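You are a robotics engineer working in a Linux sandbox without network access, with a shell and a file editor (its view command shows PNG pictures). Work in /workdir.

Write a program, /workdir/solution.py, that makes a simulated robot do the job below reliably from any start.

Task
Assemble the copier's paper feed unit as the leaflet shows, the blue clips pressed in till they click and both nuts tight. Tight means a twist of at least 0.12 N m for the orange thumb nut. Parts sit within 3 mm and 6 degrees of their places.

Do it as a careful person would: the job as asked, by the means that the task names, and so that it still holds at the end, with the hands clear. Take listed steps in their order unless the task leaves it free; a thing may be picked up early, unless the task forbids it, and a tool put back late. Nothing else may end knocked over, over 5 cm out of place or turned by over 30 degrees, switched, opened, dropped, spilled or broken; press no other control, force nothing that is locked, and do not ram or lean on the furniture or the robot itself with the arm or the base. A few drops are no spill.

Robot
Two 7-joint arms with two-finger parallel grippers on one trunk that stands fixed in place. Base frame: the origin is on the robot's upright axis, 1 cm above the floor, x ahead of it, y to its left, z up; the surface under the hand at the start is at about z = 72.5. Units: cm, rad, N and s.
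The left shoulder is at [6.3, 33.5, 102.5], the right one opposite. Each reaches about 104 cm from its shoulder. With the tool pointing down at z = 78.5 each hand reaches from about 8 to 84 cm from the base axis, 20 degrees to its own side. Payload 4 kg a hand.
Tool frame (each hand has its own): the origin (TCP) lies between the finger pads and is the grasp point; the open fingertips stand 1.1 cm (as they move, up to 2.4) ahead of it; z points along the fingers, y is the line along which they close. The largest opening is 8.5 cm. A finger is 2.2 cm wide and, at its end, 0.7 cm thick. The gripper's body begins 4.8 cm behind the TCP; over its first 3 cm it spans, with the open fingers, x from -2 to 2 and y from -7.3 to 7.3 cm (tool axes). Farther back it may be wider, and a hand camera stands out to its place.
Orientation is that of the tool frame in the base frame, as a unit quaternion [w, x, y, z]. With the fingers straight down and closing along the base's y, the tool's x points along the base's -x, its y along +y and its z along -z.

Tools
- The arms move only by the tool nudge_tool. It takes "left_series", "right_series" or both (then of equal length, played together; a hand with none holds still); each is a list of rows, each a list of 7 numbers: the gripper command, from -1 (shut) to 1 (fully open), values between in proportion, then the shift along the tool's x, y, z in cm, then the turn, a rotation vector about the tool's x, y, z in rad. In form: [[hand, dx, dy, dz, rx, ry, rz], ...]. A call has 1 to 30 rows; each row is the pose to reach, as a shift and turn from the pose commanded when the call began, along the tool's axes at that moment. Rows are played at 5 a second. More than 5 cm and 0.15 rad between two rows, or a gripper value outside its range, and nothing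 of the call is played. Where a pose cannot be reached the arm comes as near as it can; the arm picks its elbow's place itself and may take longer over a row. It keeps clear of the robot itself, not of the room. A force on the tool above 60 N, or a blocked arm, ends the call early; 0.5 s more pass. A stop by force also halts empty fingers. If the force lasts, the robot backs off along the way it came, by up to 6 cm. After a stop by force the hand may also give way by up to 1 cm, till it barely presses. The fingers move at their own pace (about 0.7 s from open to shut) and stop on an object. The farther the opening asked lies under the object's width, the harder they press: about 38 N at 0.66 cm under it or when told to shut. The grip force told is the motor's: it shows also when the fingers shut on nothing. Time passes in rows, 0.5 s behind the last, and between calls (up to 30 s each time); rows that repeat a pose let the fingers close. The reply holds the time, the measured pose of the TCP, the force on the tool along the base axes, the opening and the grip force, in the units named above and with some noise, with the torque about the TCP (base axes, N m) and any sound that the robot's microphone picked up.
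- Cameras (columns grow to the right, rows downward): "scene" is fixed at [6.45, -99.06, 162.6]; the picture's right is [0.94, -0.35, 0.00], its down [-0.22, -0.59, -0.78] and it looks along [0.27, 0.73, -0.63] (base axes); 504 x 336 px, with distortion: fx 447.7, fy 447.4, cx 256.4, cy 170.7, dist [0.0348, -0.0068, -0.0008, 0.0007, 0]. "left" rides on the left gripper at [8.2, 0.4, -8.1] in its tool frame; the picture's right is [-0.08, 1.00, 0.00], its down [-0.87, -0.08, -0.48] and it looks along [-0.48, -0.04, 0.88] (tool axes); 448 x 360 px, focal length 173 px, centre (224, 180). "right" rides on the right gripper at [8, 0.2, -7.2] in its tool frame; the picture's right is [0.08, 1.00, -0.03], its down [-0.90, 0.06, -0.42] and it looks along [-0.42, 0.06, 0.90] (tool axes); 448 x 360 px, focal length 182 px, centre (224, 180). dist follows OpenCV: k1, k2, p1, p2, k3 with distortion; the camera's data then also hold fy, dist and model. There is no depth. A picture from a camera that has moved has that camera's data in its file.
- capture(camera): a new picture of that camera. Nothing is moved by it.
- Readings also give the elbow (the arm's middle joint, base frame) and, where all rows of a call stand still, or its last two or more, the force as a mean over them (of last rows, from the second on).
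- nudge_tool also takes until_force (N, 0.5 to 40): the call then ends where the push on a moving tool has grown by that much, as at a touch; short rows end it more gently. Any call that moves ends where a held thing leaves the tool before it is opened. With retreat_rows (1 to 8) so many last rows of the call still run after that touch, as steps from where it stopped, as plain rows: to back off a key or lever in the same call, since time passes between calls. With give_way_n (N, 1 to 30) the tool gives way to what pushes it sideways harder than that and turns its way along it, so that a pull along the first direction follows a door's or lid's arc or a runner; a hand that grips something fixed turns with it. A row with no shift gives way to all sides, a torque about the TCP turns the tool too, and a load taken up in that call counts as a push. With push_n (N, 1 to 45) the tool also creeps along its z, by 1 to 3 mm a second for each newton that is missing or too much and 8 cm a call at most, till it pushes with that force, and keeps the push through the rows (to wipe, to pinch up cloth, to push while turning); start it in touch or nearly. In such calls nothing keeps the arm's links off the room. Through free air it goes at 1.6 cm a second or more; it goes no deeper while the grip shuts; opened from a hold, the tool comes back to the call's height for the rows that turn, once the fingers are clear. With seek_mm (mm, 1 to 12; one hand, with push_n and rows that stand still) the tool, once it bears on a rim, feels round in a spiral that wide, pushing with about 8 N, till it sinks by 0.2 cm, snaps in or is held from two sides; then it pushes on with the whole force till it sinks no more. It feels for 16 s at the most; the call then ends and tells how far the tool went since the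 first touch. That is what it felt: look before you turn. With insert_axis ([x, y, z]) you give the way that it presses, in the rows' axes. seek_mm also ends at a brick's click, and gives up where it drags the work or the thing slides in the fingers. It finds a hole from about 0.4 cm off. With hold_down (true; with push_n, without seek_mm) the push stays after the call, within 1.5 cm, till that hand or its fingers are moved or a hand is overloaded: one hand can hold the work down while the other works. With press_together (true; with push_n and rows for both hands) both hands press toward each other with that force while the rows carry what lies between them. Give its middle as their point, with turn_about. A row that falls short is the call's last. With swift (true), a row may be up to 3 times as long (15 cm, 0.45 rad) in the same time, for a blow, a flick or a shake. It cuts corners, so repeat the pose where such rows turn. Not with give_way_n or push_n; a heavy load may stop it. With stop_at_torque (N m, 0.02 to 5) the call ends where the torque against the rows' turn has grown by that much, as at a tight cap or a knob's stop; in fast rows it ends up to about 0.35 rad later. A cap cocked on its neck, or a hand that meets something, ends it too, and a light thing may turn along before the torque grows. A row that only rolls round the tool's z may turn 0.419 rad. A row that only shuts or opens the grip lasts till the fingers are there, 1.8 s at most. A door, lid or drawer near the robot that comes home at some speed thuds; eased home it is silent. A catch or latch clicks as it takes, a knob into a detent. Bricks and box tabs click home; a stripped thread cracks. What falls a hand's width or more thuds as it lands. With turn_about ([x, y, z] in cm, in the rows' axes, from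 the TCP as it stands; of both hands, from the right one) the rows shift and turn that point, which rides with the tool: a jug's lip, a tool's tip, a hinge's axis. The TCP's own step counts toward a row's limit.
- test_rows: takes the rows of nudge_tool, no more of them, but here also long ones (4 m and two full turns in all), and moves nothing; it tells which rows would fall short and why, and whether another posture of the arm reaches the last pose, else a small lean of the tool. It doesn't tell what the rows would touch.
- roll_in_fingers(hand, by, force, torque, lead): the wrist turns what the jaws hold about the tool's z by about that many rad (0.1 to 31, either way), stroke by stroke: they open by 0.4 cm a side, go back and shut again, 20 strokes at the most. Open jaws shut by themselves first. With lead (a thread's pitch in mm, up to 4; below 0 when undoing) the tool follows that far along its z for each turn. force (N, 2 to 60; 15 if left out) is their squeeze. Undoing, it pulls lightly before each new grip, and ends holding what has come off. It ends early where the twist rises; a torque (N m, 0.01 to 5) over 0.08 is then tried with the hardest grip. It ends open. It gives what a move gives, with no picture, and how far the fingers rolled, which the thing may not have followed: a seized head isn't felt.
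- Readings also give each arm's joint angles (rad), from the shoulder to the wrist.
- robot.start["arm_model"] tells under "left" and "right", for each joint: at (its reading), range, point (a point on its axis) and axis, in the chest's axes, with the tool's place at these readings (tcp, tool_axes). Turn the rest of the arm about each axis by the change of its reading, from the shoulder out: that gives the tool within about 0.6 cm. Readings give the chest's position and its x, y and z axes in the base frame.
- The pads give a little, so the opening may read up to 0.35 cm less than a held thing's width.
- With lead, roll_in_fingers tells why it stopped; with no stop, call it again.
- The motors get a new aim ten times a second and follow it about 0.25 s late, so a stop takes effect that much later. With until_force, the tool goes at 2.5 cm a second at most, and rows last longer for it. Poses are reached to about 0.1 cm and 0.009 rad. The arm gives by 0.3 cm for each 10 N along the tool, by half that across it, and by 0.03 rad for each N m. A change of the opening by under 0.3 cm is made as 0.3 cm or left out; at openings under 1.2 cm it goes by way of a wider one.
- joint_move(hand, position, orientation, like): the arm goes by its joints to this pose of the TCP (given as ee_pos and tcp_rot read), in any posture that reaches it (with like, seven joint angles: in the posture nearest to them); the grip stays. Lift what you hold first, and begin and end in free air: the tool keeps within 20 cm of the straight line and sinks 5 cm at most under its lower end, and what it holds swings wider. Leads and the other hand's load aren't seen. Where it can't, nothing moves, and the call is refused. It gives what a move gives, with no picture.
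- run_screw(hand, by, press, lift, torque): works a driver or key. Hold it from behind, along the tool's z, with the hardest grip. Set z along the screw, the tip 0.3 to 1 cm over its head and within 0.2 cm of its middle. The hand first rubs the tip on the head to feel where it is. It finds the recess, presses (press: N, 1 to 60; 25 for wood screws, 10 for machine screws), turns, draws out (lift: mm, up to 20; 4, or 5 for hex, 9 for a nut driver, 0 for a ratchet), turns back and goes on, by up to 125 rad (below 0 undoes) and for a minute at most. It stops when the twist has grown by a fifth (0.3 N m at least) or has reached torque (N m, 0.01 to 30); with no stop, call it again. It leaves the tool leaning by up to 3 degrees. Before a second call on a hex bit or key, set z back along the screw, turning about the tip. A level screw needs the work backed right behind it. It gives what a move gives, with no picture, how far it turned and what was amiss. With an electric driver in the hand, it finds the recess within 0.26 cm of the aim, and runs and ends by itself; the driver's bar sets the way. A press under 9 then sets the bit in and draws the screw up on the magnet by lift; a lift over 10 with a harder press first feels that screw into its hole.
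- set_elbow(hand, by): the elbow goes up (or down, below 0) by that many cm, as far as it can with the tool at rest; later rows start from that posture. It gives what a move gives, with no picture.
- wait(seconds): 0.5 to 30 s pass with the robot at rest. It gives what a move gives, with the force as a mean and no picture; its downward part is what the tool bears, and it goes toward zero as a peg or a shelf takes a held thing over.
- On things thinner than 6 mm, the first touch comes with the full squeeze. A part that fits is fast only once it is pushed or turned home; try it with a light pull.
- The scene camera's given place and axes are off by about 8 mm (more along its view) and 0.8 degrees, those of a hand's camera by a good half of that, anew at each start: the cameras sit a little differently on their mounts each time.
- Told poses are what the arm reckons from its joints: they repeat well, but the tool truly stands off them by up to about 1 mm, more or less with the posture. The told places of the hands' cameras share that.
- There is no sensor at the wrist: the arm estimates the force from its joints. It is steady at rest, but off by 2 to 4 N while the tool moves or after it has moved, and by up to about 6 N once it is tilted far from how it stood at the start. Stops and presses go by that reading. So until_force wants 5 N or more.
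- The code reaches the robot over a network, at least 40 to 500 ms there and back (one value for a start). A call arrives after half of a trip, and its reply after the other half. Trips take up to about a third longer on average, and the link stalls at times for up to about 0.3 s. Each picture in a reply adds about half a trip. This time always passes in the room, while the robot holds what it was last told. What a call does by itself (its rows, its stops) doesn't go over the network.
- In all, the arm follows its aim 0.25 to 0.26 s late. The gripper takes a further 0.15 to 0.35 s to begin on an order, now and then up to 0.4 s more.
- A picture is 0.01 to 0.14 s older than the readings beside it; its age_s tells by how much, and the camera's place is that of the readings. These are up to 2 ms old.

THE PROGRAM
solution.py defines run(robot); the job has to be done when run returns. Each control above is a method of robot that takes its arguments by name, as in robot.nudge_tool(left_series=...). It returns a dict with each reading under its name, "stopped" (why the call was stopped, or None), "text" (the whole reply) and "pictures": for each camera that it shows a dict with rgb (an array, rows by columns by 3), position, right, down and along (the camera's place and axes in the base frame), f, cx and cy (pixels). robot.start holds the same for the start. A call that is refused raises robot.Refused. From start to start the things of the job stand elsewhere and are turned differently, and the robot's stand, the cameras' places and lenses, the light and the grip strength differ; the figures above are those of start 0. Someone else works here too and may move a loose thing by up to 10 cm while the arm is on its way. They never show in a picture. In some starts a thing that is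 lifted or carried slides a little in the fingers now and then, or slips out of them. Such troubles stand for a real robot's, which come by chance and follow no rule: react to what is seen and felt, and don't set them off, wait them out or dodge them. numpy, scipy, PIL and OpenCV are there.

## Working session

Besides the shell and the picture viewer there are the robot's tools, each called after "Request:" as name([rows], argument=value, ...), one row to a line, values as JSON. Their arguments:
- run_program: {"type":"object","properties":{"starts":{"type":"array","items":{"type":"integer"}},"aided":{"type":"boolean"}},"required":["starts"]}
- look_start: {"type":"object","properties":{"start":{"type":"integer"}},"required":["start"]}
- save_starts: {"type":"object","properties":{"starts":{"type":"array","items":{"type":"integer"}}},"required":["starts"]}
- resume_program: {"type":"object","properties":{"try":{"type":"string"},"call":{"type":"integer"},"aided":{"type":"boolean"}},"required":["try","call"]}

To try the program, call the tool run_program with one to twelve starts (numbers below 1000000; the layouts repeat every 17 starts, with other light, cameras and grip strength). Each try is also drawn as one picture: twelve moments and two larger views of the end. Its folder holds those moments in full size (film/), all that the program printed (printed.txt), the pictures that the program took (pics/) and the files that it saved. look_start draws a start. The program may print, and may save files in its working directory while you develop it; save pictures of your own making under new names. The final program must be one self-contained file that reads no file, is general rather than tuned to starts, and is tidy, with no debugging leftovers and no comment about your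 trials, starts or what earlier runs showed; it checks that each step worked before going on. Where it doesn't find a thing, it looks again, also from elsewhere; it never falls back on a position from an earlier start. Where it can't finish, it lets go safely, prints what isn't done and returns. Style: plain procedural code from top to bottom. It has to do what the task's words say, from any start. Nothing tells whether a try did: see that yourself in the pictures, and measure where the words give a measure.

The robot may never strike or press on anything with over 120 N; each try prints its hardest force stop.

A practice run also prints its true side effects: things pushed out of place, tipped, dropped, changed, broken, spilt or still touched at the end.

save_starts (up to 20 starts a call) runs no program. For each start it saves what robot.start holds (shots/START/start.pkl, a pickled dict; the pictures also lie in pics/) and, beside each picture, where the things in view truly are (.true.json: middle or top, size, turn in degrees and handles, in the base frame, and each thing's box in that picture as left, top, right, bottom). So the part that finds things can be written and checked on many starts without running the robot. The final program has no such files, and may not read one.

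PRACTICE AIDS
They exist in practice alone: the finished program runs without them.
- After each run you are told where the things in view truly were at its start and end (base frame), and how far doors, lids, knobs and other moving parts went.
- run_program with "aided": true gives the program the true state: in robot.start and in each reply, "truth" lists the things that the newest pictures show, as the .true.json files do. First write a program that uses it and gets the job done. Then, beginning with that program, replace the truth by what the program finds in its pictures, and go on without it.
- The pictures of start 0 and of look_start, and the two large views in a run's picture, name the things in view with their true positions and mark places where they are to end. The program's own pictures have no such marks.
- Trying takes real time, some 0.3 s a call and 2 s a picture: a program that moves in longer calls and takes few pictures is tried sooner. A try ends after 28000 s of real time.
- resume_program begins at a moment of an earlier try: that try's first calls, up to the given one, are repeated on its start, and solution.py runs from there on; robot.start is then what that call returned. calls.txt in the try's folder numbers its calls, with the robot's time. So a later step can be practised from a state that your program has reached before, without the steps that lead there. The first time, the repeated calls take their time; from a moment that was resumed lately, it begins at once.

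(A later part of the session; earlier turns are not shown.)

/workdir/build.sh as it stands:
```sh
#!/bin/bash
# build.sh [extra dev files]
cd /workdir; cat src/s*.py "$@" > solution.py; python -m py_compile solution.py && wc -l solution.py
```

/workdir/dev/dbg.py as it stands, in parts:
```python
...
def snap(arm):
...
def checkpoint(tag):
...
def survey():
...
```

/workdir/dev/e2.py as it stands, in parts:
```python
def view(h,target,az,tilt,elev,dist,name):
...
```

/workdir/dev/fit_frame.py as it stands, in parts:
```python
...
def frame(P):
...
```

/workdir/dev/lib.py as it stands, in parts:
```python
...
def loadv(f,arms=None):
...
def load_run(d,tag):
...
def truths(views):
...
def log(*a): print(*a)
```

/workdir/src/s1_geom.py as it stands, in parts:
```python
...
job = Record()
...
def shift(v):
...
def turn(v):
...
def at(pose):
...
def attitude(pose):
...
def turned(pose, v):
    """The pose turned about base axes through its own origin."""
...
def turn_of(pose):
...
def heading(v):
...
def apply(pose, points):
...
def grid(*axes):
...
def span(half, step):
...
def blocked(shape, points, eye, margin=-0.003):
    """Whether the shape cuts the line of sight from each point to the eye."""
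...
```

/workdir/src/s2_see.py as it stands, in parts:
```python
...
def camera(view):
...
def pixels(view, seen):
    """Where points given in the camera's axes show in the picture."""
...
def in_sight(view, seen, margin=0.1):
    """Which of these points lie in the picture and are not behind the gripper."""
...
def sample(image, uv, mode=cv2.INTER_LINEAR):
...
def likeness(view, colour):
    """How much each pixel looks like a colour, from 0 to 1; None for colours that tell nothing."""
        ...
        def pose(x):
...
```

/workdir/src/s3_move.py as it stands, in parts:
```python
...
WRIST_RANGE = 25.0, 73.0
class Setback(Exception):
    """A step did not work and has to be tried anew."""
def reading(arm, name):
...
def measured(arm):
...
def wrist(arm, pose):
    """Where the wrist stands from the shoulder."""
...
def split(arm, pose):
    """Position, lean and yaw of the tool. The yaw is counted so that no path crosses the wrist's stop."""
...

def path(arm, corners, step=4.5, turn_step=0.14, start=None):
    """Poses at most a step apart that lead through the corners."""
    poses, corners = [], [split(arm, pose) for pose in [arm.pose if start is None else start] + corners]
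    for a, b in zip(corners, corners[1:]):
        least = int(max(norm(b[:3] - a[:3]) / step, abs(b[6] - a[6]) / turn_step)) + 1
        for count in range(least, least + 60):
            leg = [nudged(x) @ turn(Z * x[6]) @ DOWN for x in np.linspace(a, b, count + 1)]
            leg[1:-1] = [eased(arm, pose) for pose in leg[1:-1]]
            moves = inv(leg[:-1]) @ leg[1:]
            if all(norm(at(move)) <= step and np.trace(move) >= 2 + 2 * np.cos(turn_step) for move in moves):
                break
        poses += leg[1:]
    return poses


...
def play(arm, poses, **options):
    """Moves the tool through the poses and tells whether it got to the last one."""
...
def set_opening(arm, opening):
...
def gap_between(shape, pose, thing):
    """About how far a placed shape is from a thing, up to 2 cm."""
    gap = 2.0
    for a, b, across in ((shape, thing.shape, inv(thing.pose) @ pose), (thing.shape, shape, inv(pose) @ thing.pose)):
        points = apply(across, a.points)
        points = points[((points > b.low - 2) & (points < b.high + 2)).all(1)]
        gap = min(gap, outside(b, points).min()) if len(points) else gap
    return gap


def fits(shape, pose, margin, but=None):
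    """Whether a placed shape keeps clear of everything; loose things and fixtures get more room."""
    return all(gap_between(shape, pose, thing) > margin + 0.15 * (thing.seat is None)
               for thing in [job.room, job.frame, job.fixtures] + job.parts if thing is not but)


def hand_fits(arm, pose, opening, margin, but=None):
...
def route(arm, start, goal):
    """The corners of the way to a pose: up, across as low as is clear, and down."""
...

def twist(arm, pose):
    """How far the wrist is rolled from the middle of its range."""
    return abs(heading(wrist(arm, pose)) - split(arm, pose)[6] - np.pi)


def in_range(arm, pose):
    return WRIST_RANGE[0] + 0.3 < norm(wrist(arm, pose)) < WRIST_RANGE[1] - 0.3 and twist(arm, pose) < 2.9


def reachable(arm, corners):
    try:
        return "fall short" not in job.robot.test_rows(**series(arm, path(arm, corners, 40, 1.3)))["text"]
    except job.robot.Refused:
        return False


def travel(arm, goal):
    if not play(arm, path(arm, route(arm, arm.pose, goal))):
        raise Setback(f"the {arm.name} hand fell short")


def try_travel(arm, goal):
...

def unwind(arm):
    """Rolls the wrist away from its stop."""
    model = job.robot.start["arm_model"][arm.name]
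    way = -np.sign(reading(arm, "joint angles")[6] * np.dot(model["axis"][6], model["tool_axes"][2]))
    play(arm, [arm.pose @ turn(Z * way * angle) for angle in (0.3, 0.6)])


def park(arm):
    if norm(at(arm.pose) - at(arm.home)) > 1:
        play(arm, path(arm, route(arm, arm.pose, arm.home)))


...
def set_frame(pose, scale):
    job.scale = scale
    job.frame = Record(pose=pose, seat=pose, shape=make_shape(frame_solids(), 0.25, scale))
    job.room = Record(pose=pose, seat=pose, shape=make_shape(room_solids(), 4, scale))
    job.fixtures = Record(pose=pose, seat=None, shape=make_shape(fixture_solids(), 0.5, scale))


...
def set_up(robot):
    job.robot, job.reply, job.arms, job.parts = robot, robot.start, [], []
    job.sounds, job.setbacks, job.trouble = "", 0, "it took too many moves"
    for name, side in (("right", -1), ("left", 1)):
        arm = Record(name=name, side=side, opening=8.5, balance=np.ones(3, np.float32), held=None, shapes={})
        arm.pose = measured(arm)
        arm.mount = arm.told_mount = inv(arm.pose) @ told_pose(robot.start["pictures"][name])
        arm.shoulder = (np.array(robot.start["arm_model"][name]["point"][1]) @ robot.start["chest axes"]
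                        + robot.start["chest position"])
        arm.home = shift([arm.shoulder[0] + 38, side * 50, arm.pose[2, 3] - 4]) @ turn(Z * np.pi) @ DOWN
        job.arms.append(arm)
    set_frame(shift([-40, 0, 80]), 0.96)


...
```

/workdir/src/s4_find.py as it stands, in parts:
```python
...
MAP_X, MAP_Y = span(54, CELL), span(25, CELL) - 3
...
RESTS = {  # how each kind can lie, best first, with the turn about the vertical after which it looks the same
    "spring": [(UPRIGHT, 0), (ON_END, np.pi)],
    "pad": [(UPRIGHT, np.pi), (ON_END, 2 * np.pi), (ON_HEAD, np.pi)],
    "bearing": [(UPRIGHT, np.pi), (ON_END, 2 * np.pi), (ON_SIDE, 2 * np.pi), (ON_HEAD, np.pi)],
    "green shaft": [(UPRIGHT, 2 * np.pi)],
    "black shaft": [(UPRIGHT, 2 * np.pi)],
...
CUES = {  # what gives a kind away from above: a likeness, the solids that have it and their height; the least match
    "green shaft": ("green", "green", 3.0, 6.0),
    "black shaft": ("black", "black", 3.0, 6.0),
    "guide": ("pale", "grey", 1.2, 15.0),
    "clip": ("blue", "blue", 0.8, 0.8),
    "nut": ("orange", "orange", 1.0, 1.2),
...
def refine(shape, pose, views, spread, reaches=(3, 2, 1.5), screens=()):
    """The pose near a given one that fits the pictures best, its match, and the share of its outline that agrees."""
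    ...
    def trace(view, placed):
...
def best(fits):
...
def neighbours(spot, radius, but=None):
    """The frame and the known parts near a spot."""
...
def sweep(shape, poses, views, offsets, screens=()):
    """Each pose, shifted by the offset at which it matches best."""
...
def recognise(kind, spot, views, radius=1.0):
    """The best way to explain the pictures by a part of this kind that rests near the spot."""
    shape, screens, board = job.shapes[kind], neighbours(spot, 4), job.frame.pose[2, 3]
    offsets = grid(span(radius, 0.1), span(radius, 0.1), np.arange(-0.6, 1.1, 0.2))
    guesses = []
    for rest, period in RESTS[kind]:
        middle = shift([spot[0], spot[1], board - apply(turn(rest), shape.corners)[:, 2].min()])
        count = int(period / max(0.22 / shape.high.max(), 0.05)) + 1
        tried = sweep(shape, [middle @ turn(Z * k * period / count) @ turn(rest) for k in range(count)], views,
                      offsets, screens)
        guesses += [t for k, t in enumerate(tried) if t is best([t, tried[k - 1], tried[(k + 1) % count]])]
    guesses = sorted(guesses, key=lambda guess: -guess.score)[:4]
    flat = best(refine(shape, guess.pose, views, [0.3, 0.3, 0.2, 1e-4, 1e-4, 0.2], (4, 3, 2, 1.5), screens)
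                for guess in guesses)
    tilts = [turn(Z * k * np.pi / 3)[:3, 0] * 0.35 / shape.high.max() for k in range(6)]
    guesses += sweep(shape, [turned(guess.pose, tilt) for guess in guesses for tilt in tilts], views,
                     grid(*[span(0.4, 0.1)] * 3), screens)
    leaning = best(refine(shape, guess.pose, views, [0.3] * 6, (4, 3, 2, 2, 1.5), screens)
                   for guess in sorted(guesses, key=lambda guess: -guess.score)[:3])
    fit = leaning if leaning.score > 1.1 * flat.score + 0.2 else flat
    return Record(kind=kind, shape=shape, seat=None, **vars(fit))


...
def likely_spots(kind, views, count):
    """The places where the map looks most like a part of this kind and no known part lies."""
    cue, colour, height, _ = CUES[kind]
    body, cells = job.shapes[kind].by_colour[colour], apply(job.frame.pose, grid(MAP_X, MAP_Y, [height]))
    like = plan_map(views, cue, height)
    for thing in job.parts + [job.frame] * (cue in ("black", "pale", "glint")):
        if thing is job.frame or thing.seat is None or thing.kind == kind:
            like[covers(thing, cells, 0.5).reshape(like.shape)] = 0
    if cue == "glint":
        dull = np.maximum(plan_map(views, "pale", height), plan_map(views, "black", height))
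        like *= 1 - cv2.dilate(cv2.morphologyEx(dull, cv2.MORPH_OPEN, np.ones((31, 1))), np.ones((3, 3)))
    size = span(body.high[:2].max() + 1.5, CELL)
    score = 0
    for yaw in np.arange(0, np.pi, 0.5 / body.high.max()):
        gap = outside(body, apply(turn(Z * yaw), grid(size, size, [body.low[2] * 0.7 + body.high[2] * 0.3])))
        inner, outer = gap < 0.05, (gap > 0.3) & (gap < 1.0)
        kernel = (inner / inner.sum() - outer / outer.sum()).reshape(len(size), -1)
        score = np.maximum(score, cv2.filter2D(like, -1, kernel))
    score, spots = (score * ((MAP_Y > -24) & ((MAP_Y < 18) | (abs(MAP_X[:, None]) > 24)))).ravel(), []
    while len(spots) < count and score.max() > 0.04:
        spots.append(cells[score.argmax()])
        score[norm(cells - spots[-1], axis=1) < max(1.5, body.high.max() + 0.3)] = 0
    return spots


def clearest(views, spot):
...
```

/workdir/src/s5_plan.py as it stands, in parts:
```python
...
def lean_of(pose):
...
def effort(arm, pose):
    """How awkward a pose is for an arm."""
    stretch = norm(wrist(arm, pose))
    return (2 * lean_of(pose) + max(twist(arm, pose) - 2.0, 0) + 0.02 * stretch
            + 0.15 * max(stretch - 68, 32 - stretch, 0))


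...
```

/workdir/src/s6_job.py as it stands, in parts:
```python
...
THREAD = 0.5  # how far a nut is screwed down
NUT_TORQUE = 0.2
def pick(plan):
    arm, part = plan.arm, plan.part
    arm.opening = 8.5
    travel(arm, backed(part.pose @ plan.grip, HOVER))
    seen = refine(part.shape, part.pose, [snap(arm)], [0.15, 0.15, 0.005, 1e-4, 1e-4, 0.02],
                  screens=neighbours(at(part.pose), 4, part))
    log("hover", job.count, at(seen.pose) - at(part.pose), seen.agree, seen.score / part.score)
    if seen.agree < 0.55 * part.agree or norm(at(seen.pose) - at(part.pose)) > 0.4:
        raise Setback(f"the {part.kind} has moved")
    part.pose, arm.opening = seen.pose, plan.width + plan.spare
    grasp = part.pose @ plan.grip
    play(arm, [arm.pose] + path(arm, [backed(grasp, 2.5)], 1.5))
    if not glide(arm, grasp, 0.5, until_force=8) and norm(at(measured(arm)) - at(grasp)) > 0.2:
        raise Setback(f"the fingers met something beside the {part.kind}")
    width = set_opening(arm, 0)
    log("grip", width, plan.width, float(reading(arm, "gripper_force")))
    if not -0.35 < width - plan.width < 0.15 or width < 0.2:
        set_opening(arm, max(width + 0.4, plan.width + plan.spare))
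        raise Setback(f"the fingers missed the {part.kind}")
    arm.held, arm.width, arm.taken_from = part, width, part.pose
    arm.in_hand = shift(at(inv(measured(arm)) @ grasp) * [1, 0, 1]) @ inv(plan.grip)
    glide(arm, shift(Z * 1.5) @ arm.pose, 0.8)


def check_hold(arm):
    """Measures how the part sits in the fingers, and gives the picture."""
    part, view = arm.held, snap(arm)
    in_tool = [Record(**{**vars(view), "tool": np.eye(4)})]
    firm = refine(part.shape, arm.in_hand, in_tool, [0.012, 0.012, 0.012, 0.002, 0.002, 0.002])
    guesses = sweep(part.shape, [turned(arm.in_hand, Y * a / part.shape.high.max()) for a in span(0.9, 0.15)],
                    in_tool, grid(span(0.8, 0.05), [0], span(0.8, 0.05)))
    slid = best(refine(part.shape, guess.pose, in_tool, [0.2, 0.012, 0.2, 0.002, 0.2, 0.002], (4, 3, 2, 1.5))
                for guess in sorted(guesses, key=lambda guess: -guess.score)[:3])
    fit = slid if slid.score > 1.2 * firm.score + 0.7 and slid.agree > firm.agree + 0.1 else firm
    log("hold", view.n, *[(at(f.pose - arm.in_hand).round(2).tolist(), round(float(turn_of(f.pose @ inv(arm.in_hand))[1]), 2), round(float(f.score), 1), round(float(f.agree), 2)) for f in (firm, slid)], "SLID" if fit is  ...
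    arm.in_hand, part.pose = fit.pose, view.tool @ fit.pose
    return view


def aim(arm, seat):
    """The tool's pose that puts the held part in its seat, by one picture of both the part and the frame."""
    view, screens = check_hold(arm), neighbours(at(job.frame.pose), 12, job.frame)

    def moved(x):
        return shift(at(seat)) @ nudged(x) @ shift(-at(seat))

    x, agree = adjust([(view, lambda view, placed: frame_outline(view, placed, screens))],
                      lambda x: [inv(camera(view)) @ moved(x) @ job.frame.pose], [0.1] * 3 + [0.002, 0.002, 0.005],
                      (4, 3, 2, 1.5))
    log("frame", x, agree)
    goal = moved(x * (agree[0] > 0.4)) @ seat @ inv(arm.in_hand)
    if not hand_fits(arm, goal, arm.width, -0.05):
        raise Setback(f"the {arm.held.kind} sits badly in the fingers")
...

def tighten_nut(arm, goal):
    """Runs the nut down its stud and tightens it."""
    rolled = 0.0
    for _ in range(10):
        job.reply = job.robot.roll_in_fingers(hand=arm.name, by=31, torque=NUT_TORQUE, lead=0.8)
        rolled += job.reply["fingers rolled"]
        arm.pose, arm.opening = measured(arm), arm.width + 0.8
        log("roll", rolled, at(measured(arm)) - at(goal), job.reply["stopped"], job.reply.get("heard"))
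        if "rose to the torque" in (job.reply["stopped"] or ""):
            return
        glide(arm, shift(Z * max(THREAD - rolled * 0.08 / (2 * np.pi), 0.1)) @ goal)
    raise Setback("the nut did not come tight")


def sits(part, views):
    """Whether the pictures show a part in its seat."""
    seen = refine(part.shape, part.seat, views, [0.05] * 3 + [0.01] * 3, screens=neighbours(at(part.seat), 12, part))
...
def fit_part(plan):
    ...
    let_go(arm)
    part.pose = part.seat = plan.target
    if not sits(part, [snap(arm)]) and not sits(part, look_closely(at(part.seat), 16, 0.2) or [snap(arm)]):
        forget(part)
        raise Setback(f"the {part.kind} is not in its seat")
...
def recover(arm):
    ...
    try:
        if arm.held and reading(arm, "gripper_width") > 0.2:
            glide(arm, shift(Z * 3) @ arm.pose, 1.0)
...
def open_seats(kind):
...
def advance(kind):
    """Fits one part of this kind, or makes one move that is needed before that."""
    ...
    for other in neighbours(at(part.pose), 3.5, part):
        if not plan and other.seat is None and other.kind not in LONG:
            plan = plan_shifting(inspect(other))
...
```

```bash
cd /workdir
python - <<'E'
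import re
def sub(f,a,b,n=1):
    s=open(f).read(); assert s.count(a)>=1,(f,a); open(f,'w').write(s.replace(a,b) if n==0 else s.replace(a,b,n))
f='src/s3_move.py'
sub(f,'''def path(arm, corners, step=4.5, turn_step=0.14, start=None):
    """Poses at most a step apart that lead through the corners."""
    poses, corners = [], [split(arm, pose) for pose in [arm.pose if start is None else start] + corners]
    for a, b in zip(corners, corners[1:]):
''','''def twist(arm, pose):
    """About how far the wrist is rolled from the middle of its range."""
    return split(arm, pose)[6] + np.pi - heading(wrist(arm, pose))


def whole_turns(angle):
    return 2 * np.pi * round(angle / (2 * np.pi))


def path(arm, corners, step=4.5, turn_step=0.14, start=None):
    """Poses at most a step apart that lead through the corners."""
    poses, corners = [], [split(arm, pose) for pose in [arm.pose if start is None else start] + corners]
    if start is None:
        corners[0][6] += whole_turns(-arm.side * reading(arm, "joint angles")[6] - twist(arm, arm.pose))
    for a, b in zip(corners, corners[1:]):
        if norm(b[:2] - a[:2]) < 6 and abs(b[6] - a[6]) > 6:
            b[6] -= whole_turns(b[6] - a[6])
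''')
sub(f,'''def twist(arm, pose):
    """How far the wrist is rolled from the middle of its range."""
    return abs(heading(wrist(arm, pose)) - split(arm, pose)[6] - np.pi)


def in_range(arm, pose):
    return WRIST_RANGE[0] + 0.3 < norm(wrist(arm, pose)) < WRIST_RANGE[1] - 0.3 and twist(arm, pose) < 2.9
''','''def across(arm, pose):
    """How far the arm is swung across the chest."""
    return -arm.side * heading(wrist(arm, pose))


def in_range(arm, pose):
    return (WRIST_RANGE[0] + 0.3 < norm(wrist(arm, pose)) < WRIST_RANGE[1] - 0.3 and abs(twist(arm, pose)) < 2.9
            and across(arm, pose) < 1.25)
''')
sub(f,'''def travel(arm, goal):
    if not play(arm, path(arm, route(arm, arm.pose, goal))):
        raise Setback(f"the {arm.name} hand fell short")
''','''def travel(arm, goal):
    if not any(play(arm, path(arm, route(arm, arm.pose, goal))) for _ in range(2)):
        arm.failed.append(goal)
        raise Setback(f"the {arm.name} hand fell short")
''')
s=open(f).read()
s=s[:s.index('def unwind')]+s[s.index('def park'):]
s=s.replace("        unwind(arm)\n","")
s=s.replace('held=None, shapes={})','held=None,\n                     shapes={}, failed=[])')
s=s.replace('''    """Whether a placed shape keeps clear of everything; loose things and fixtures get more room."""
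    return all(gap_between(shape, pose, thing) > margin + 0.15 * (thing.seat is None)
''','''    """Whether a placed shape keeps clear of everything."""
    return all(gap_between(shape, pose, thing) > margin + thing.slack
''')
s=s.replace('job.frame = Record(pose=pose, seat=pose,','job.frame = Record(pose=pose, slack=0,').replace('job.room = Record(pose=pose, seat=pose,','job.room = Record(pose=pose, slack=0,').replace('job.fixtures = Record(pose=pose, seat=None,','job.fixtures = Record(pose=pose, slack=0.15,')
s=s.replace("for a, b, across in ((shape","for a, b, change in ((shape").replace("points = apply(across, a.points)","points = apply(change, a.points)")
open(f,'w').write(s)

f='src/s4_find.py'
sub(f,'seat=None, **vars(fit))','seat=None, slack=0.15, **vars(fit))')
f='src/s5_plan.py'
sub(f,'''    return (2 * lean_of(pose) + max(twist(arm, pose) - 2.0, 0) + 0.02 * stretch
            + 0.15 * max(stretch - 68, 32 - stretch, 0))''','''    failures = sum(norm(at(pose) - at(other)) < 8 and np.trace(inv(pose) @ other) > 3.6 for other in arm.failed)
    return (2 * lean_of(pose) + max(abs(twist(arm, pose)) - 1.8, 0) + 3 * max(across(arm, pose) - 0.85, 0)
            + 0.02 * stretch + 0.15 * max(stretch - 68, 32 - stretch, 0) + 2 * failures)''')
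f='src/s6_job.py'
sub(f,'''    width = set_opening(arm, 0)''','''    width = set_opening(arm, max(plan.width - 0.9, 0))''')
sub(f,'''    part.pose = part.seat = plan.target
''','''    part.pose = part.seat = plan.target
    part.slack = 0.25 * ("shaft" in part.kind)
''')
sub(f,'hand_fits(arm, goal, arm.width, -0.05)','hand_fits(arm, goal, arm.width, -0.2)')
sub(f,'reading(arm, "gripper_width") > 0.2','reading(arm, "gripper_width") > arm.opening + 0.2',0)
sub(f,'if not plan and other.seat is None and','if not plan and other is not job.frame and other.seat is None and')
s=open(f).read()
a=s.index('    guesses = sweep(part.shape, [turned(arm.in_hand'); b=s.index('    log("hold"')
s=s[:a]+'''    sunk = sweep(part.shape, [arm.in_hand], in_tool, -np.arange(0.1, 0.8, 0.03)[:, None] * view.tool[2, :3])[0]
    slid = refine(part.shape, sunk.pose, in_tool, [0.012, 0.012, 0.1, 0.002, 0.02, 0.002])
    fit = slid if slid.score > 1.1 * firm.score + 0.7 and slid.agree > max(firm.agree + 0.1, 0.75) else firm
'''+s[b:]
open(f,'w').write(s)
E
cat > dev/t_spring.py <<'E'
from lib import *
import lib
for d in sys.argv[1:]:
    V=load_run(d,'survey'); T=truths(V); nxt=loadv(d+'/v%03d.pkl'%(V[-1].n+1)); job.parts=[p for p in job.parts if p.kind!='spring']
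    ims=[]
    for spot in likely_spots('spring',V,6):
        p=recognise('spring',spot,clearest(V,spot)); e=min(norm(at(p.pose)-k[1:]) for k in T if k[0]=='spring')
        ring=at(p.pose)+1.5*np.c_[np.cos(np.arange(24)*.26),np.sin(np.arange(24)*.26),np.full(24,-.3)]; v=clearest(V,spot)[0]; uv=pixels(v,apply(inv(camera(v)),ring))[None]
        print(d[-7:],apply(inv(job.frame.pose),at(p.pose)).round(1),'e%.1f s%.1f a%.2f t%d'%(e,p.score,p.agree,np.degrees(np.arccos(p.pose[2,2]))),[round(float(sample(likeness(v,c),uv).mean()),2) for c in ('pale','black','glint')])
E
cd dev; python t_spring.py ../runs/012_start{5,13,2}; cat t_mosaic.py
```

```text
_start5 [-6.4 -8.8  0.5] e0.1 s2.0 a0.59 t0 [0.0, 0.0, 0.0]
_start5 [ -4.6 -25.    1.2] e16.3 s1.1 a0.33 t124 [0.54, 0.72, 0.2]
_start5 [  4.3 -23.7   1.3] e18.4 s3.1 a0.49 t53 [0.5, 0.54, 0.26]
_start5 [-14.2 -23.2   1.4] e16.4 s0.3 a0.24 t89 [0.47, 0.6, 0.3]
_start5 [ 20.8 -21.6   1.3] e30.1 s1.0 a0.24 t116 [0.3, 0.19, 0.16]
_start5 [ 10.2 -22.2   0.3] e21.4 s1.6 a0.39 t117 [0.12, 0.38, 0.09]
start13 [-6.5 -8.1  0.5] e0.1 s2.5 a0.66 t3 [0.0, 0.0, 0.0]
start13 [-2.5 13.8  0.5] e22.4 s1.8 a0.58 t90 [0.24, 0.07, 0.24]
start13 [-2.4 13.9  0.9] e22.4 s1.9 a0.56 t90 [0.21, 0.06, 0.21]
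start13 [-29.8 -15.2   0.8] e24.3 s1.6 a0.56 t89 [0.26, 0.02, 0.25]
start13 [19.6 17.8  1.7] e36.9 s2.2 a0.54 t91 [0.34, 0.06, 0.25]
start13 [-2.6 14.5  0.9] e23.1 s1.2 a0.52 t89 [0.4, 0.08, 0.4]
_start2 [ 10.3 -10.3   0.6] e0.0 s2.8 a0.71 t0 [0.0, 0.0, 0.0]
_start2 [ -7.  -22.2   0.4] e21.0 s2.5 a0.40 t117 [0.25, 0.39, 0.24]
_start2 [38.6  7.7  1.4] e33.6 s0.8 a0.40 t77 [0.15, 0.0, 0.1]
_start2 [-9.5 -4.8  1.7] e20.6 s1.9 a0.51 t75 [0.61, 0.14, 0.32]
_start2 [-20.1 -22.2   0.2] e32.7 s2.2 a0.53 t117 [0.59, 0.04, 0.29]
_start2 [ -1.7 -22.5  -0.2] e17.1 s1.7 a0.43 t117 [0.32, 0.27, 0.23]
from lib import *
ims=[]
for d in sys.argv[1:]:
    V=load_run(d,'survey')
    for v in V:
        for k,c in enumerate('rgb'): v.maps[c]=v.image[...,k].copy()
    t=time.time()
    rgb=np.stack([plan_map(V,c,0.5) for c in 'rgb'],-1); print(time.time()-t)
    f=plan_map(V,'pale',1.3)[...,None]*[255,255,255]
    for c,col in (('blue',(0,0,255)),('orange',(255,128,0)),('green',(0,255,0)),('black',(255,0,255))): f=f+plan_map(V,c,3 if c in ('green','black') else 1)[...,None]*col
    ims+=[np.clip(i,0,255).astype(np.uint8).transpose(1,0,2)[::-1] for i in (rgb,f)]
sheet(ims,2,'/workdir/tmp/a.png',900,470)
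```

```bash
cd /workdir && cat > dev/ed.py <<'E'
def sub(f,a,b,n=1):
    f='/workdir/src/'+[x for x in __import__('os').listdir('/workdir/src') if x.startswith(f)][0]
    s=open(f).read(); assert s.count(a)>=1,(f,a); open(f,'w').write(s.replace(a,b) if n==0 else s.replace(a,b,n))
def put(f,name,text):
    """replace def name(...) by text"""
    f='/workdir/src/'+[x for x in __import__('os').listdir('/workdir/src') if x.startswith(f)][0]
    s=open(f).read(); a=s.index('\ndef %s('%name)+1; b=s.find('\n\n\n',a); b=len(s) if b<0 else b+3
    open(f,'w').write(s[:a]+(text.strip('\n')+('\n\n\n' if s[b-3:b]=='\n\n\n' else '\n') if text else '')+s[b:])
E
cd dev && python - <<'E'
from ed import *
put('s4','recognise','''
def clutter(shape, pose, view, screens):
    """The share of a part's surroundings that is neither plain board nor a known thing."""
    angle, eye = np.arange(24) * np.pi / 12, at(camera(view))
    ring = at(pose) + (shape.high.max() * 1.4 + 0.6) * np.c_[np.cos(angle), np.sin(angle), 0 * angle]
    for screen in screens:
        ring = ring[~blocked(screen.shape, apply(inv(screen.pose), 2 * ring - eye), apply(inv(screen.pose), eye), 0.3)]
    seen = apply(inv(camera(view)), ring)
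    u, v = pixels(view, seen[in_sight(view, seen, 0.3)]).astype(int).T
    return np.maximum(likeness(view, "pale"), likeness(view, "black"))[v, u].sum() / len(angle)


def recognise(kind, spot, views, radius=1.0):
    """The best way to explain the pictures by a part of this kind that rests near the spot."""
    shape, screens, board = job.shapes[kind], neighbours(spot, 4), job.frame.pose[2, 3]
    offsets = grid(span(radius, 0.1), span(radius, 0.1), np.arange(-0.6, 1.1, 0.2))
    guesses = []
    for rest, period in RESTS[kind]:
        middle = shift([spot[0], spot[1], board - apply(turn(rest), shape.corners)[:, 2].min()])
        count = int(period / max(0.22 / shape.high.max(), 0.05)) + 1
        tried = sweep(shape, [middle @ turn(Z * k * period / count) @ turn(rest) for k in range(count)], views,
                      offsets, screens)
        guesses += [t for k, t in enumerate(tried) if t is best([t, tried[k - 1], tried[(k + 1) % count]])]
    guesses = sorted(guesses, key=lambda guess: -guess.score)[:4]
    fit = best(refine(shape, guess.pose, views, [0.3, 0.3, 0.2, 1e-4, 1e-4, 0.2], (4, 3, 2, 1.5), screens)
               for guess in guesses)
    if kind != "spring":
        tilts = [turn(Z * k * np.pi / 3)[:3, 0] * 0.35 / shape.high.max() for k in range(6)]
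        guesses += sweep(shape, [turned(guess.pose, tilt) for guess in guesses for tilt in tilts], views,
                         grid(*[span(0.4, 0.1)] * 3), screens)
        leaning = best(refine(shape, guess.pose, views, [0.3] * 6, (4, 3, 2, 2, 1.5), screens)
                       for guess in sorted(guesses, key=lambda guess: -guess.score)[:3])
        fit = leaning if leaning.score > 1.1 * fit.score + 0.2 else fit
    if CUES[kind][0] == "glint":
        fit.score -= 10 * min(clutter(shape, fit.pose, view, screens) for view in views)
    return Record(kind=kind, shape=shape, seat=None, slack=0.15, **vars(fit))
''')
sub('s4','(MAP_Y > -24)','(MAP_Y > -22)')
sub('s6','''    seen = refine(part.shape, part.pose, [snap(arm)], [0.15, 0.15, 0.005, 1e-4, 1e-4, 0.02],
                  screens=neighbours(at(part.pose), 4, part))
    log("hover", job.count, at(seen.pose) - at(part.pose), seen.agree, seen.score / part.score)
    if seen.agree < 0.55 * part.agree or norm(at(seen.pose) - at(part.pose)) > 0.4:
        raise Setback(f"the {part.kind} has moved")
    part.pose, arm.opening = seen.pose, plan.width + plan.spare
    grasp = part.pose @ plan.grip
''','''    if part.kind != "spring":  # its open coils show no clear outline from the side
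        seen = refine(part.shape, part.pose, [snap(arm)], [0.15, 0.15, 0.005, 1e-4, 1e-4, 0.02],
                      screens=neighbours(at(part.pose), 4, part))
        log("hover", job.count, at(seen.pose) - at(part.pose), seen.agree, seen.score / part.score)
        if seen.agree < 0.55 * part.agree or norm(at(seen.pose) - at(part.pose)) > 0.4:
            raise Setback(f"the {part.kind} has moved")
        part.pose = seen.pose
    grasp, arm.opening = part.pose @ plan.grip, plan.width + plan.spare
''')
put('s6','tighten_nut','''
def tighten_nut(arm, goal):
    """Runs the nut down its stud and tightens it."""
    rolled = 0.0
    for _ in range(10):
        job.reply = job.robot.roll_in_fingers(hand=arm.name, by=31, torque=NUT_TORQUE, lead=0.8)
        rolled += job.reply["fingers rolled"]
        arm.pose, arm.opening = measured(arm), arm.width + 0.8
        log("roll", rolled, at(measured(arm)) - at(goal), job.reply["stopped"], job.reply.get("heard"), peek(arm))
        if "rose to the torque" in (job.reply["stopped"] or ""):
            return
        if job.reply["stopped"]:
            break
        play(arm, [shift(at(goal) + Z * max(THREAD - rolled * 0.08 / (2 * np.pi), 0.1)) @ attitude(arm.pose)])
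    raise Setback("the nut did not come tight")
''')
E
cat >> dbg.py <<'E'
def peek(arm):
    snap(arm)
    return [(t["name"][:6], np.round(apply(inv(job.frame.pose), t["centre"]), 1).tolist(), int(t["yaw"]), int(t["tilt"])) for t in job.truth if ("nut" in t["name"] and norm(t["centre"] - at(arm.pose)) < 6) or "guide" in t["name"]]
E
cat > x5.py <<'E'
import os
OWN = int(os.getcwd().split("start")[-1]) >= 17
def own(arm, goal):
    held, arm.held = arm.held, None
    h = measured(arm)[2, 3] - goal[2, 3] + 0.1
    mid = goal @ turn(Z * twist(arm, goal))
    a0 = -twist(arm, goal); rolled = 0
    def pose(a, r): return shift(Z * max(min(h, 0.55) - r * 0.08 / 6.283, 0.05)) @ mid @ turn(Z * a)
    for stroke in range(16):
        arm.opening = arm.width - 0.35
        n = int((2.0 - a0) / 0.3) + 1
        if n > 0:
            play(arm, [arm.pose] * 2)
            ok = play(arm, [pose(a, rolled + a - a0) for a in np.linspace(a0, 2.0, n + 1)[1:]], stop_at_torque=0.1)
            a1 = 2.0 if ok else turn_of(inv(mid) @ arm.pose)[2]
            rolled += a1 - a0
            log("stroke", rolled, ok, reading(arm, "wrist_torque"), reading(arm, "wrist_force"), float(reading(arm, "gripper_force")), peek(arm))
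            if not ok: break
        else: a1 = a0
        arm.opening = arm.width + 0.7
        a0 = -2.0
        play(arm, [pose(a1, rolled)] * 2); play(arm, [pose(a, rolled) for a in np.linspace(a1, a0, 14)[1:]])
    creep(arm)
    arm.held = held
def creep(arm):
    o = []
    for k in range(12):
        play(arm, [arm.pose @ turn(Z * (0 if k == 0 else 0.01 if k < 5 else 0.04 if k < 9 else 0.14))] * 2)
        o.append("%.2f/%s%s" % (reading(arm, "wrist_torque")[2], [t[2] for t in peek(arm) if t[0] == "orange"], job.reply.get("heard") or ""))
    log("TORQUE", *o, peek(arm))
_tn = tighten_nut
def tighten_nut(arm, goal):
    if OWN: return own(arm, goal)
    _tn(arm, goal)
    if len(open_seats("nut")) == 1:
        set_opening(arm, arm.width - 0.9); creep(arm)
def assemble():
    job.last_seen = at(job.frame.pose)
    survey()
    try:
        for kind in ("spring", "guide", "nut", "nut"):
            checkpoint(kind); advance(kind)
    except (Setback, job.robot.Refused) as e:
        log("SETBACK", e)
E
python t_spring.py ../runs/012_start{5,13} | cut -c1-60; cd ..; ./build.sh dev/dbg.py dev/x5.py
```

```text
_start5 [-6.4 -8.8  0.5] e0.1 s2.0 a0.59 t0 [0.0, 0.0, 0.0]
_start5 [  4.8 -21.6   1.4] e17.0 s-4.6 a0.32 t90 [0.26, 0.2
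_start5 [ 11.3 -21.8   1. ] e22.0 s-4.5 a0.33 t89 [0.24, 0.2
_start5 [ -5.5 -22.4   0.1] e13.7 s-4.7 a0.37 t89 [0.45, 0.1
_start5 [ 22.5 -21.7   1.7] e31.7 s-5.0 a0.29 t90 [0.46, 0.0
_start5 [-10.6  -4.9   1.7] e5.8 s-0.0 a0.36 t89 [0.52, 0.01
start13 [-6.5 -8.1  0.5] e0.1 s2.0 a0.74 t0 [0.0, 0.0, 0.0]
start13 [-2.5 13.8  0.5] e22.4 s-0.2 a0.58 t90 [0.24, 0.07, 
start13 [-2.4 13.9  0.9] e22.4 s0.2 a0.56 t90 [0.21, 0.06, 0
start13 [-29.8 -15.2   0.8] e24.3 s1.6 a0.56 t89 [0.26, 0.02
start13 [20.1 18.3  0.3] e37.6 s-2.8 a0.42 t90 [0.65, 0.09, 
start13 [-2.6 14.5  0.9] e23.1 s-2.6 a0.52 t89 [0.4, 0.08, 0
1496 solution.py
```

Request:
run_program(starts=[0,2,13,17,22,25], aided=true)

```text
start 0: the program crashed; ended at 155 s after 118 calls; force stops 0; side effects: none; picture: runs/013_start0/film.png
truly, at the start (base frame, cm): pad spring middle [42.1, 3.9, 73.7], turned 156.0 degrees; cork separation pad middle [41.3, -5.4, 74.2], turned -84.0 degrees; white bearing middle [34.9, -2.3, 74.0], turned 171.0 degrees; white bearing middle [46.3, 20.3, 74.0], turned -160.0 degrees; white bearing middle [37.6, -9.5, 74.0], turned -149.0 degrees; white bearing middle [38.2, -32.0, 74.0], turned -6.0 degrees; green pick roller shaft middle [57.8, 26.0, 75.8], turned -84.0 degrees; black transport roller shaft middle [63.5, -25.7, 75.8], turned -84.0 degrees; paper guide middle [51.1, 25.0, 74.6], turned -91.0 degrees; blue bearing clip middle [32.9, 12.5, 73.8], turned 41.0 degrees; blue bearing clip middle [38.3, 4.0, 73.8], turned 144.0 degrees; blue bearing clip middle [42.2, -34.9, 73.8], turned -105.0 degrees; orange thumb nut middle [58.5, 5.8, 73.8], turned 35.0 degrees; orange thumb nut middle [40.0, -20.9, 73.8], turned -166.0 degrees; feed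 unit frame middle [51.5, -0.4, 76.4], turned -84.0 degrees; feed unit job board middle [50.1, -0.6, 74.3], turned -84.0 degrees
truly, at the end (base frame, cm): pad spring middle [43.5, 3.6, 73.7], turned 178.0 degrees; cork separation pad middle [41.3, -5.4, 74.2], turned -84.0 degrees; white bearing middle [34.9, -2.3, 74.0], turned 171.0 degrees; white bearing middle [46.3, 20.3, 74.0], turned -160.0 degrees; white bearing middle [37.6, -9.5, 74.0], turned -149.0 degrees; white bearing middle [38.2, -32.0, 74.0], turned -6.0 degrees; green pick roller shaft middle [57.8, 26.0, 75.8], turned -84.0 degrees; black transport roller shaft middle [63.5, -25.7, 75.8], turned -84.0 degrees; paper guide middle [51.1, 25.0, 74.6], turned -91.0 degrees; blue bearing clip middle [32.9, 12.5, 73.8], turned 41.0 degrees; blue bearing clip middle [33.2, 28.7, 73.8], turned -97.0 degrees; blue bearing clip middle [37.9, 11.5, 73.8], turned 151.0 degrees; blue bearing clip middle [42.2, -34.9, 73.8], turned -105.0 degrees; orange thumb nut middle [58.5, 5.8, 73.8], turned 35.0 degrees; orange thumb nut middle [40.0, -20.9, 73.8], turned -166.0 degrees
Traceback (most recent call last):
  File "solution.py", line 1447, in run
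    _run(Counted(robot))
    ~~~~^^^^^^^^^^^^^^^^
  File "solution.py", line 1394, in run
    park(arm)
    ~~~~^^^^^
  File "solution.py", line 654, in park
    play(arm, path(arm, route(arm, arm.pose, arm.home)))
    ~~~~^^^^^^^^^^^^^^^^^^^^^^^^^^^^^^^^^^^^^^^^^^^^^^^^
  File "solution.py", line 573, in play
    raise Setback(f"the {arm.held.kind} slipped")
<run_path>.Setback: the spring slipped

start 2: the program ran to its end; ended at 624 s after 236 calls; force stops 0; side effects: none; picture: runs/013_start2/film.png
truly, at the start (base frame, cm): pad spring middle [39.8, -10.5, 74.3], turned 87.0 degrees; cork separation pad middle [39.2, -4.2, 74.8], turned -90.0 degrees; white bearing middle [62.8, 8.3, 74.6], turned -97.0 degrees; white bearing middle [30.9, 13.5, 74.4], turned 46.0 degrees; white bearing middle [35.6, -29.5, 74.6], turned -58.0 degrees; white bearing middle [40.2, -17.6, 74.6], turned -128.0 degrees; green pick roller shaft middle [59.1, 25.9, 76.5], turned 90.0 degrees; black transport roller shaft middle [59.6, -27.0, 76.5], turned -90.0 degrees; paper guide middle [51.1, 26.2, 75.2], turned 109.0 degrees; blue bearing clip middle [45.6, 15.9, 74.4], turned -143.0 degrees; blue bearing clip middle [36.3, 26.1, 74.4], turned -43.0 degrees; blue bearing clip middle [31.7, 10.7, 74.4], turned 78.0 degrees; blue bearing clip middle [32.0, -11.9, 74.4], turned -99.0 degrees; orange thumb nut middle [33.6, -14.8, 74.5], turned 77.0 degrees; orange thumb nut middle [52.0, -22.3, 74.5], turned -70.0 degrees; feed unit frame middle [50.0, -0.2, 77.1], turned -90.0 degrees
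truly, at the end (base frame, cm): pad spring middle [47.6, -0.3, 74.9], turned -121.0 degrees; cork separation pad middle [39.2, -4.2, 74.8], turned -90.0 degrees; white bearing middle [62.8, 8.3, 74.6], turned -97.0 degrees; white bearing middle [30.8, 13.5, 74.4], turned 45.0 degrees; white bearing middle [35.6, -29.5, 74.6], turned -58.0 degrees; white bearing middle [40.2, -17.6, 74.6], turned -128.0 degrees; green pick roller shaft middle [59.1, 25.9, 76.5], turned 90.0 degrees; black transport roller shaft middle [59.6, -27.0, 76.5], turned -90.0 degrees; paper guide middle [50.1, -0.2, 79.7], turned 90.0 degrees; blue bearing clip middle [45.6, 15.9, 74.4], turned -143.0 degrees; blue bearing clip middle [36.3, 26.1, 74.4], turned -43.0 degrees; blue bearing clip middle [31.7, 10.7, 74.4], turned 78.0 degrees; blue bearing clip middle [32.0, -11.9, 74.4], turned -99.0 degrees; orange thumb nut middle [50.0, 6.5, 80.2], turned 52.0 degrees; orange thumb nut middle [50.1, -6.9, 80.2], turned -59.0 degrees
Not fitted: 1 x pad, 4 x bearing, 1 x green shaft, 1 x black shaft, 4 x clip (it took too many moves).

start 13: the program ran to its end; ended at 469 s after 213 calls; force stops 0; side effects: none; picture: runs/013_start13/film.png
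truly, at the start (base frame, cm): pad spring middle [60.3, 6.2, 75.2], turned -45.0 degrees; cork separation pad middle [57.1, -3.8, 75.7], turned -96.0 degrees; white bearing middle [55.0, 18.9, 75.5], turned -65.0 degrees; white bearing middle [56.2, 11.6, 75.5], turned -169.0 degrees; white bearing middle [74.8, -9.7, 75.5], turned 20.0 degrees; white bearing middle [67.8, -34.6, 75.5], turned 120.0 degrees; green pick roller shaft middle [79.1, 22.1, 77.3], turned 84.0 degrees; black transport roller shaft middle [73.5, -27.4, 77.3], turned -96.0 degrees; paper guide middle [72.0, 21.1, 76.1], turned -96.0 degrees; blue bearing clip middle [55.7, 30.0, 75.3], turned 177.0 degrees; blue bearing clip middle [82.0, -0.3, 75.3], turned -172.0 degrees; blue bearing clip middle [68.6, -25.6, 75.3], turned -28.0 degrees; blue bearing clip middle [60.1, -25.5, 75.6], turned 2.0 degrees; orange thumb nut middle [49.5, -12.9, 75.4], turned 172.0 degrees; orange thumb nut middle [59.9, -15.0, 75.4], turned 93.0 degrees; feed unit frame middle [67.6, -1.3, 77.8], turned -96.0 degrees
truly, at the end (base frame, cm): pad spring middle [65.4, -1.0, 75.8], turned 97.0 degrees; cork separation pad middle [57.1, -3.8, 75.7], turned -96.0 degrees; white bearing middle [55.0, 18.9, 75.5], turned -65.0 degrees; white bearing middle [56.1, 11.6, 75.5], turned -169.0 degrees; white bearing middle [74.8, -9.7, 75.5], turned 20.0 degrees; green pick roller shaft middle [79.1, 22.1, 77.3], turned 84.0 degrees; black transport roller shaft middle [73.5, -27.3, 77.3], turned -96.0 degrees; paper guide middle [67.7, -1.3, 80.2], turned -96.0 degrees; blue bearing clip middle [55.7, 30.0, 75.3], turned 177.0 degrees; blue bearing clip middle [81.8, -0.5, 75.3], turned -176.0 degrees; blue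 bearing clip middle [68.6, -25.5, 75.3], turned -28.0 degrees; blue bearing clip middle [60.1, -25.5, 75.6], turned 2.0 degrees; orange thumb nut middle [66.9, -7.5, 80.7], turned 74.0 degrees; orange thumb nut middle [68.3, 5.0, 81.1], turned -146.0 degrees
Not fitted: 1 x pad, 4 x bearing, 1 x green shaft, 1 x black shaft, 4 x clip (it took too many moves).

start 17: the program ran to its end; ended at 308 s after 253 calls; force stops 0; side effects: none; picture: runs/013_start17/film.png
truly, at the start (base frame, cm): pad spring middle [42.1, 3.9, 73.7], turned 156.0 degrees; cork separation pad middle [41.3, -5.4, 74.2], turned -84.0 degrees; white bearing middle [34.9, -2.3, 74.0], turned 171.0 degrees; white bearing middle [46.3, 20.3, 74.0], turned -160.0 degrees; white bearing middle [37.6, -9.5, 74.0], turned -149.0 degrees; white bearing middle [38.2, -32.0, 74.0], turned -6.0 degrees; green pick roller shaft middle [57.8, 26.0, 75.8], turned -84.0 degrees; black transport roller shaft middle [63.5, -25.7, 75.8], turned -84.0 degrees; paper guide middle [51.1, 25.0, 74.6], turned -91.0 degrees; blue bearing clip middle [32.9, 12.5, 73.8], turned 41.0 degrees; blue bearing clip middle [33.2, 28.7, 73.8], turned -97.0 degrees; blue bearing clip middle [38.3, 4.0, 73.8], turned 144.0 degrees; blue bearing clip middle [42.2, -34.9, 73.8], turned -105.0 degrees; orange thumb nut middle [58.5, 5.8, 73.8], turned 35.0 degrees; orange thumb nut middle [40.0, -20.9, 73.8], turned -166.0 degrees; feed unit frame middle [51.5, -0.4, 76.4], turned -84.0 degrees
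truly, at the end (base frame, cm): pad spring middle [49.2, -0.7, 74.3], turned -166.0 degrees; cork separation pad middle [41.3, -5.4, 74.2], turned -84.0 degrees; white bearing middle [34.9, -2.3, 74.0], turned 171.0 degrees; white bearing middle [46.3, 20.3, 74.0], turned -160.0 degrees; white bearing middle [37.6, -9.5, 74.0], turned -149.0 degrees; white bearing middle [38.2, -32.0, 74.0], turned -6.0 degrees; green pick roller shaft middle [57.8, 26.0, 75.8], turned -84.0 degrees; black transport roller shaft middle [63.5, -25.7, 75.8], turned -84.0 degrees; paper guide middle [51.6, -0.4, 78.9], turned -84.0 degrees; blue bearing clip middle [33.0, 12.5, 73.8], turned 41.0 degrees; blue bearing clip middle [33.2, 28.7, 73.8], turned -97.0 degrees; blue bearing clip middle [38.3, 4.0, 73.8], turned 144.0 degrees; blue bearing clip middle [42.2, -34.9, 73.8], turned -105.0 degrees; orange thumb nut middle [50.8, 6.1, 79.9], turned -6.0 degrees; orange thumb nut middle [52.2, -7.0, 79.9], turned 134.0 degrees
Not fitted: 1 x pad, 4 x bearing, 1 x green shaft, 1 x black shaft, 4 x clip (it took too many moves).

start 22: the program ran to its end; ended at 292 s after 259 calls; force stops 0; side effects: none; picture: runs/013_start22/film.png
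truly, at the start (base frame, cm): pad spring middle [37.2, 17.1, 75.1], turned 10.0 degrees; cork separation pad middle [35.7, 6.8, 75.6], turned -88.0 degrees; white bearing middle [55.1, 19.1, 75.4], turned -178.0 degrees; white bearing middle [31.8, 3.6, 75.4], turned 140.0 degrees; white bearing middle [32.0, -16.6, 75.4], turned -78.0 degrees; white bearing middle [54.8, 8.1, 75.4], turned -123.0 degrees; green pick roller shaft middle [54.4, 36.6, 77.2], turned 92.0 degrees; black transport roller shaft middle [56.0, -15.0, 77.2], turned -88.0 degrees; paper guide middle [45.1, 33.4, 75.6], turned 80.0 degrees; blue bearing clip middle [25.8, 30.9, 74.8], turned -126.0 degrees; blue bearing clip middle [31.0, 27.5, 75.2], turned 85.0 degrees; blue bearing clip middle [30.1, 18.2, 75.2], turned 164.0 degrees; blue bearing clip middle [38.7, 0.2, 75.2], turned -91.0 degrees; orange thumb nut middle [48.7, -22.6, 75.2], turned -165.0 degrees; orange thumb nut middle [38.2, -9.1, 75.2], turned -7.0 degrees; feed unit frame middle [46.1, 11.0, 77.7], turned -88.0 degrees
truly, at the end (base frame, cm): pad spring middle [43.8, 11.3, 75.7], turned 42.0 degrees; cork separation pad middle [35.7, 7.2, 75.6], turned -88.0 degrees; white bearing middle [55.1, 19.6, 75.4], turned -178.0 degrees; white bearing middle [31.7, 4.1, 75.4], turned 140.0 degrees; white bearing middle [32.0, -16.2, 75.4], turned -78.0 degrees; white bearing middle [54.8, 8.5, 75.4], turned -123.0 degrees; green pick roller shaft middle [54.4, 37.0, 77.2], turned 92.0 degrees; black transport roller shaft middle [56.0, -14.5, 77.2], turned -88.0 degrees; paper guide middle [46.1, 11.4, 80.3], turned 92.0 degrees; blue bearing clip middle [25.8, 30.9, 74.8], turned -126.0 degrees; blue bearing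 clip middle [31.0, 28.0, 75.2], turned 84.0 degrees; blue bearing clip middle [30.1, 18.7, 75.2], turned 164.0 degrees; blue bearing clip middle [38.7, 0.6, 75.2], turned -91.0 degrees; orange thumb nut middle [45.9, 17.9, 81.2], turned 57.0 degrees; orange thumb nut middle [46.3, 4.9, 81.2], turned -89.0 degrees
Not fitted: 1 x pad, 4 x bearing, 1 x green shaft, 1 x black shaft, 4 x clip (it took too many moves).

start 25: the program ran to its end; ended at 359 s after 259 calls; force stops 0; side effects: none; picture: runs/013_start25/film.png
truly, at the start (base frame, cm): pad spring middle [42.0, -2.4, 74.5], turned 62.0 degrees; cork separation pad middle [39.3, -6.8, 75.0], turned -85.0 degrees; white bearing middle [29.8, 8.4, 74.2], turned 92.0 degrees; white bearing middle [29.8, 0.6, 74.1], turned -52.0 degrees; white bearing middle [41.6, -24.8, 74.8], turned -112.0 degrees; white bearing middle [51.2, -23.1, 74.8], turned 129.0 degrees; green pick roller shaft middle [56.5, 23.7, 76.6], turned 95.0 degrees; black transport roller shaft middle [60.6, -27.5, 76.6], turned -85.0 degrees; paper guide middle [49.6, 21.3, 75.3], turned -85.0 degrees; blue bearing clip middle [32.8, 6.8, 74.6], turned 148.0 degrees; blue bearing clip middle [31.3, 16.1, 74.6], turned -61.0 degrees; blue bearing clip middle [38.4, -25.9, 74.6], turned 10.0 degrees; blue bearing clip middle [60.9, -9.7, 74.6], turned -164.0 degrees; orange thumb nut middle [56.6, -35.4, 74.6], turned -9.0 degrees; orange thumb nut middle [33.3, -4.0, 74.6], turned 86.0 degrees; feed unit frame middle [49.5, -2.2, 77.1], turned -85.0 degrees
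truly, at the end (base frame, cm): pad spring middle [47.2, -2.4, 75.1], turned 162.0 degrees; cork separation pad middle [39.3, -6.8, 75.0], turned -85.0 degrees; white bearing middle [29.8, 8.4, 74.2], turned 92.0 degrees; white bearing middle [29.8, 0.6, 74.1], turned -52.0 degrees; white bearing middle [41.6, -24.8, 74.8], turned -112.0 degrees; white bearing middle [51.2, -23.1, 74.8], turned 129.0 degrees; green pick roller shaft middle [56.5, 23.7, 76.6], turned 95.0 degrees; black transport roller shaft middle [60.6, -27.5, 76.6], turned -85.0 degrees; paper guide middle [49.5, -2.2, 79.7], turned -86.0 degrees; blue bearing clip middle [32.8, 6.8, 74.6], turned 148.0 degrees; blue bearing clip middle [31.3, 16.1, 74.6], turned -61.0 degrees; blue bearing clip middle [38.4, -25.9, 74.6], turned 10.0 degrees; blue bearing clip middle [60.9, -9.7, 74.6], turned -164.0 degrees; orange thumb nut middle [49.0, 4.3, 80.6], turned -68.0 degrees; orange thumb nut middle [50.0, -8.6, 80.6], turned -26.0 degrees
Not fitted: 1 x pad, 4 x bearing, 1 x green shaft, 1 x black shaft, 4 x clip (it took too many moves).
```

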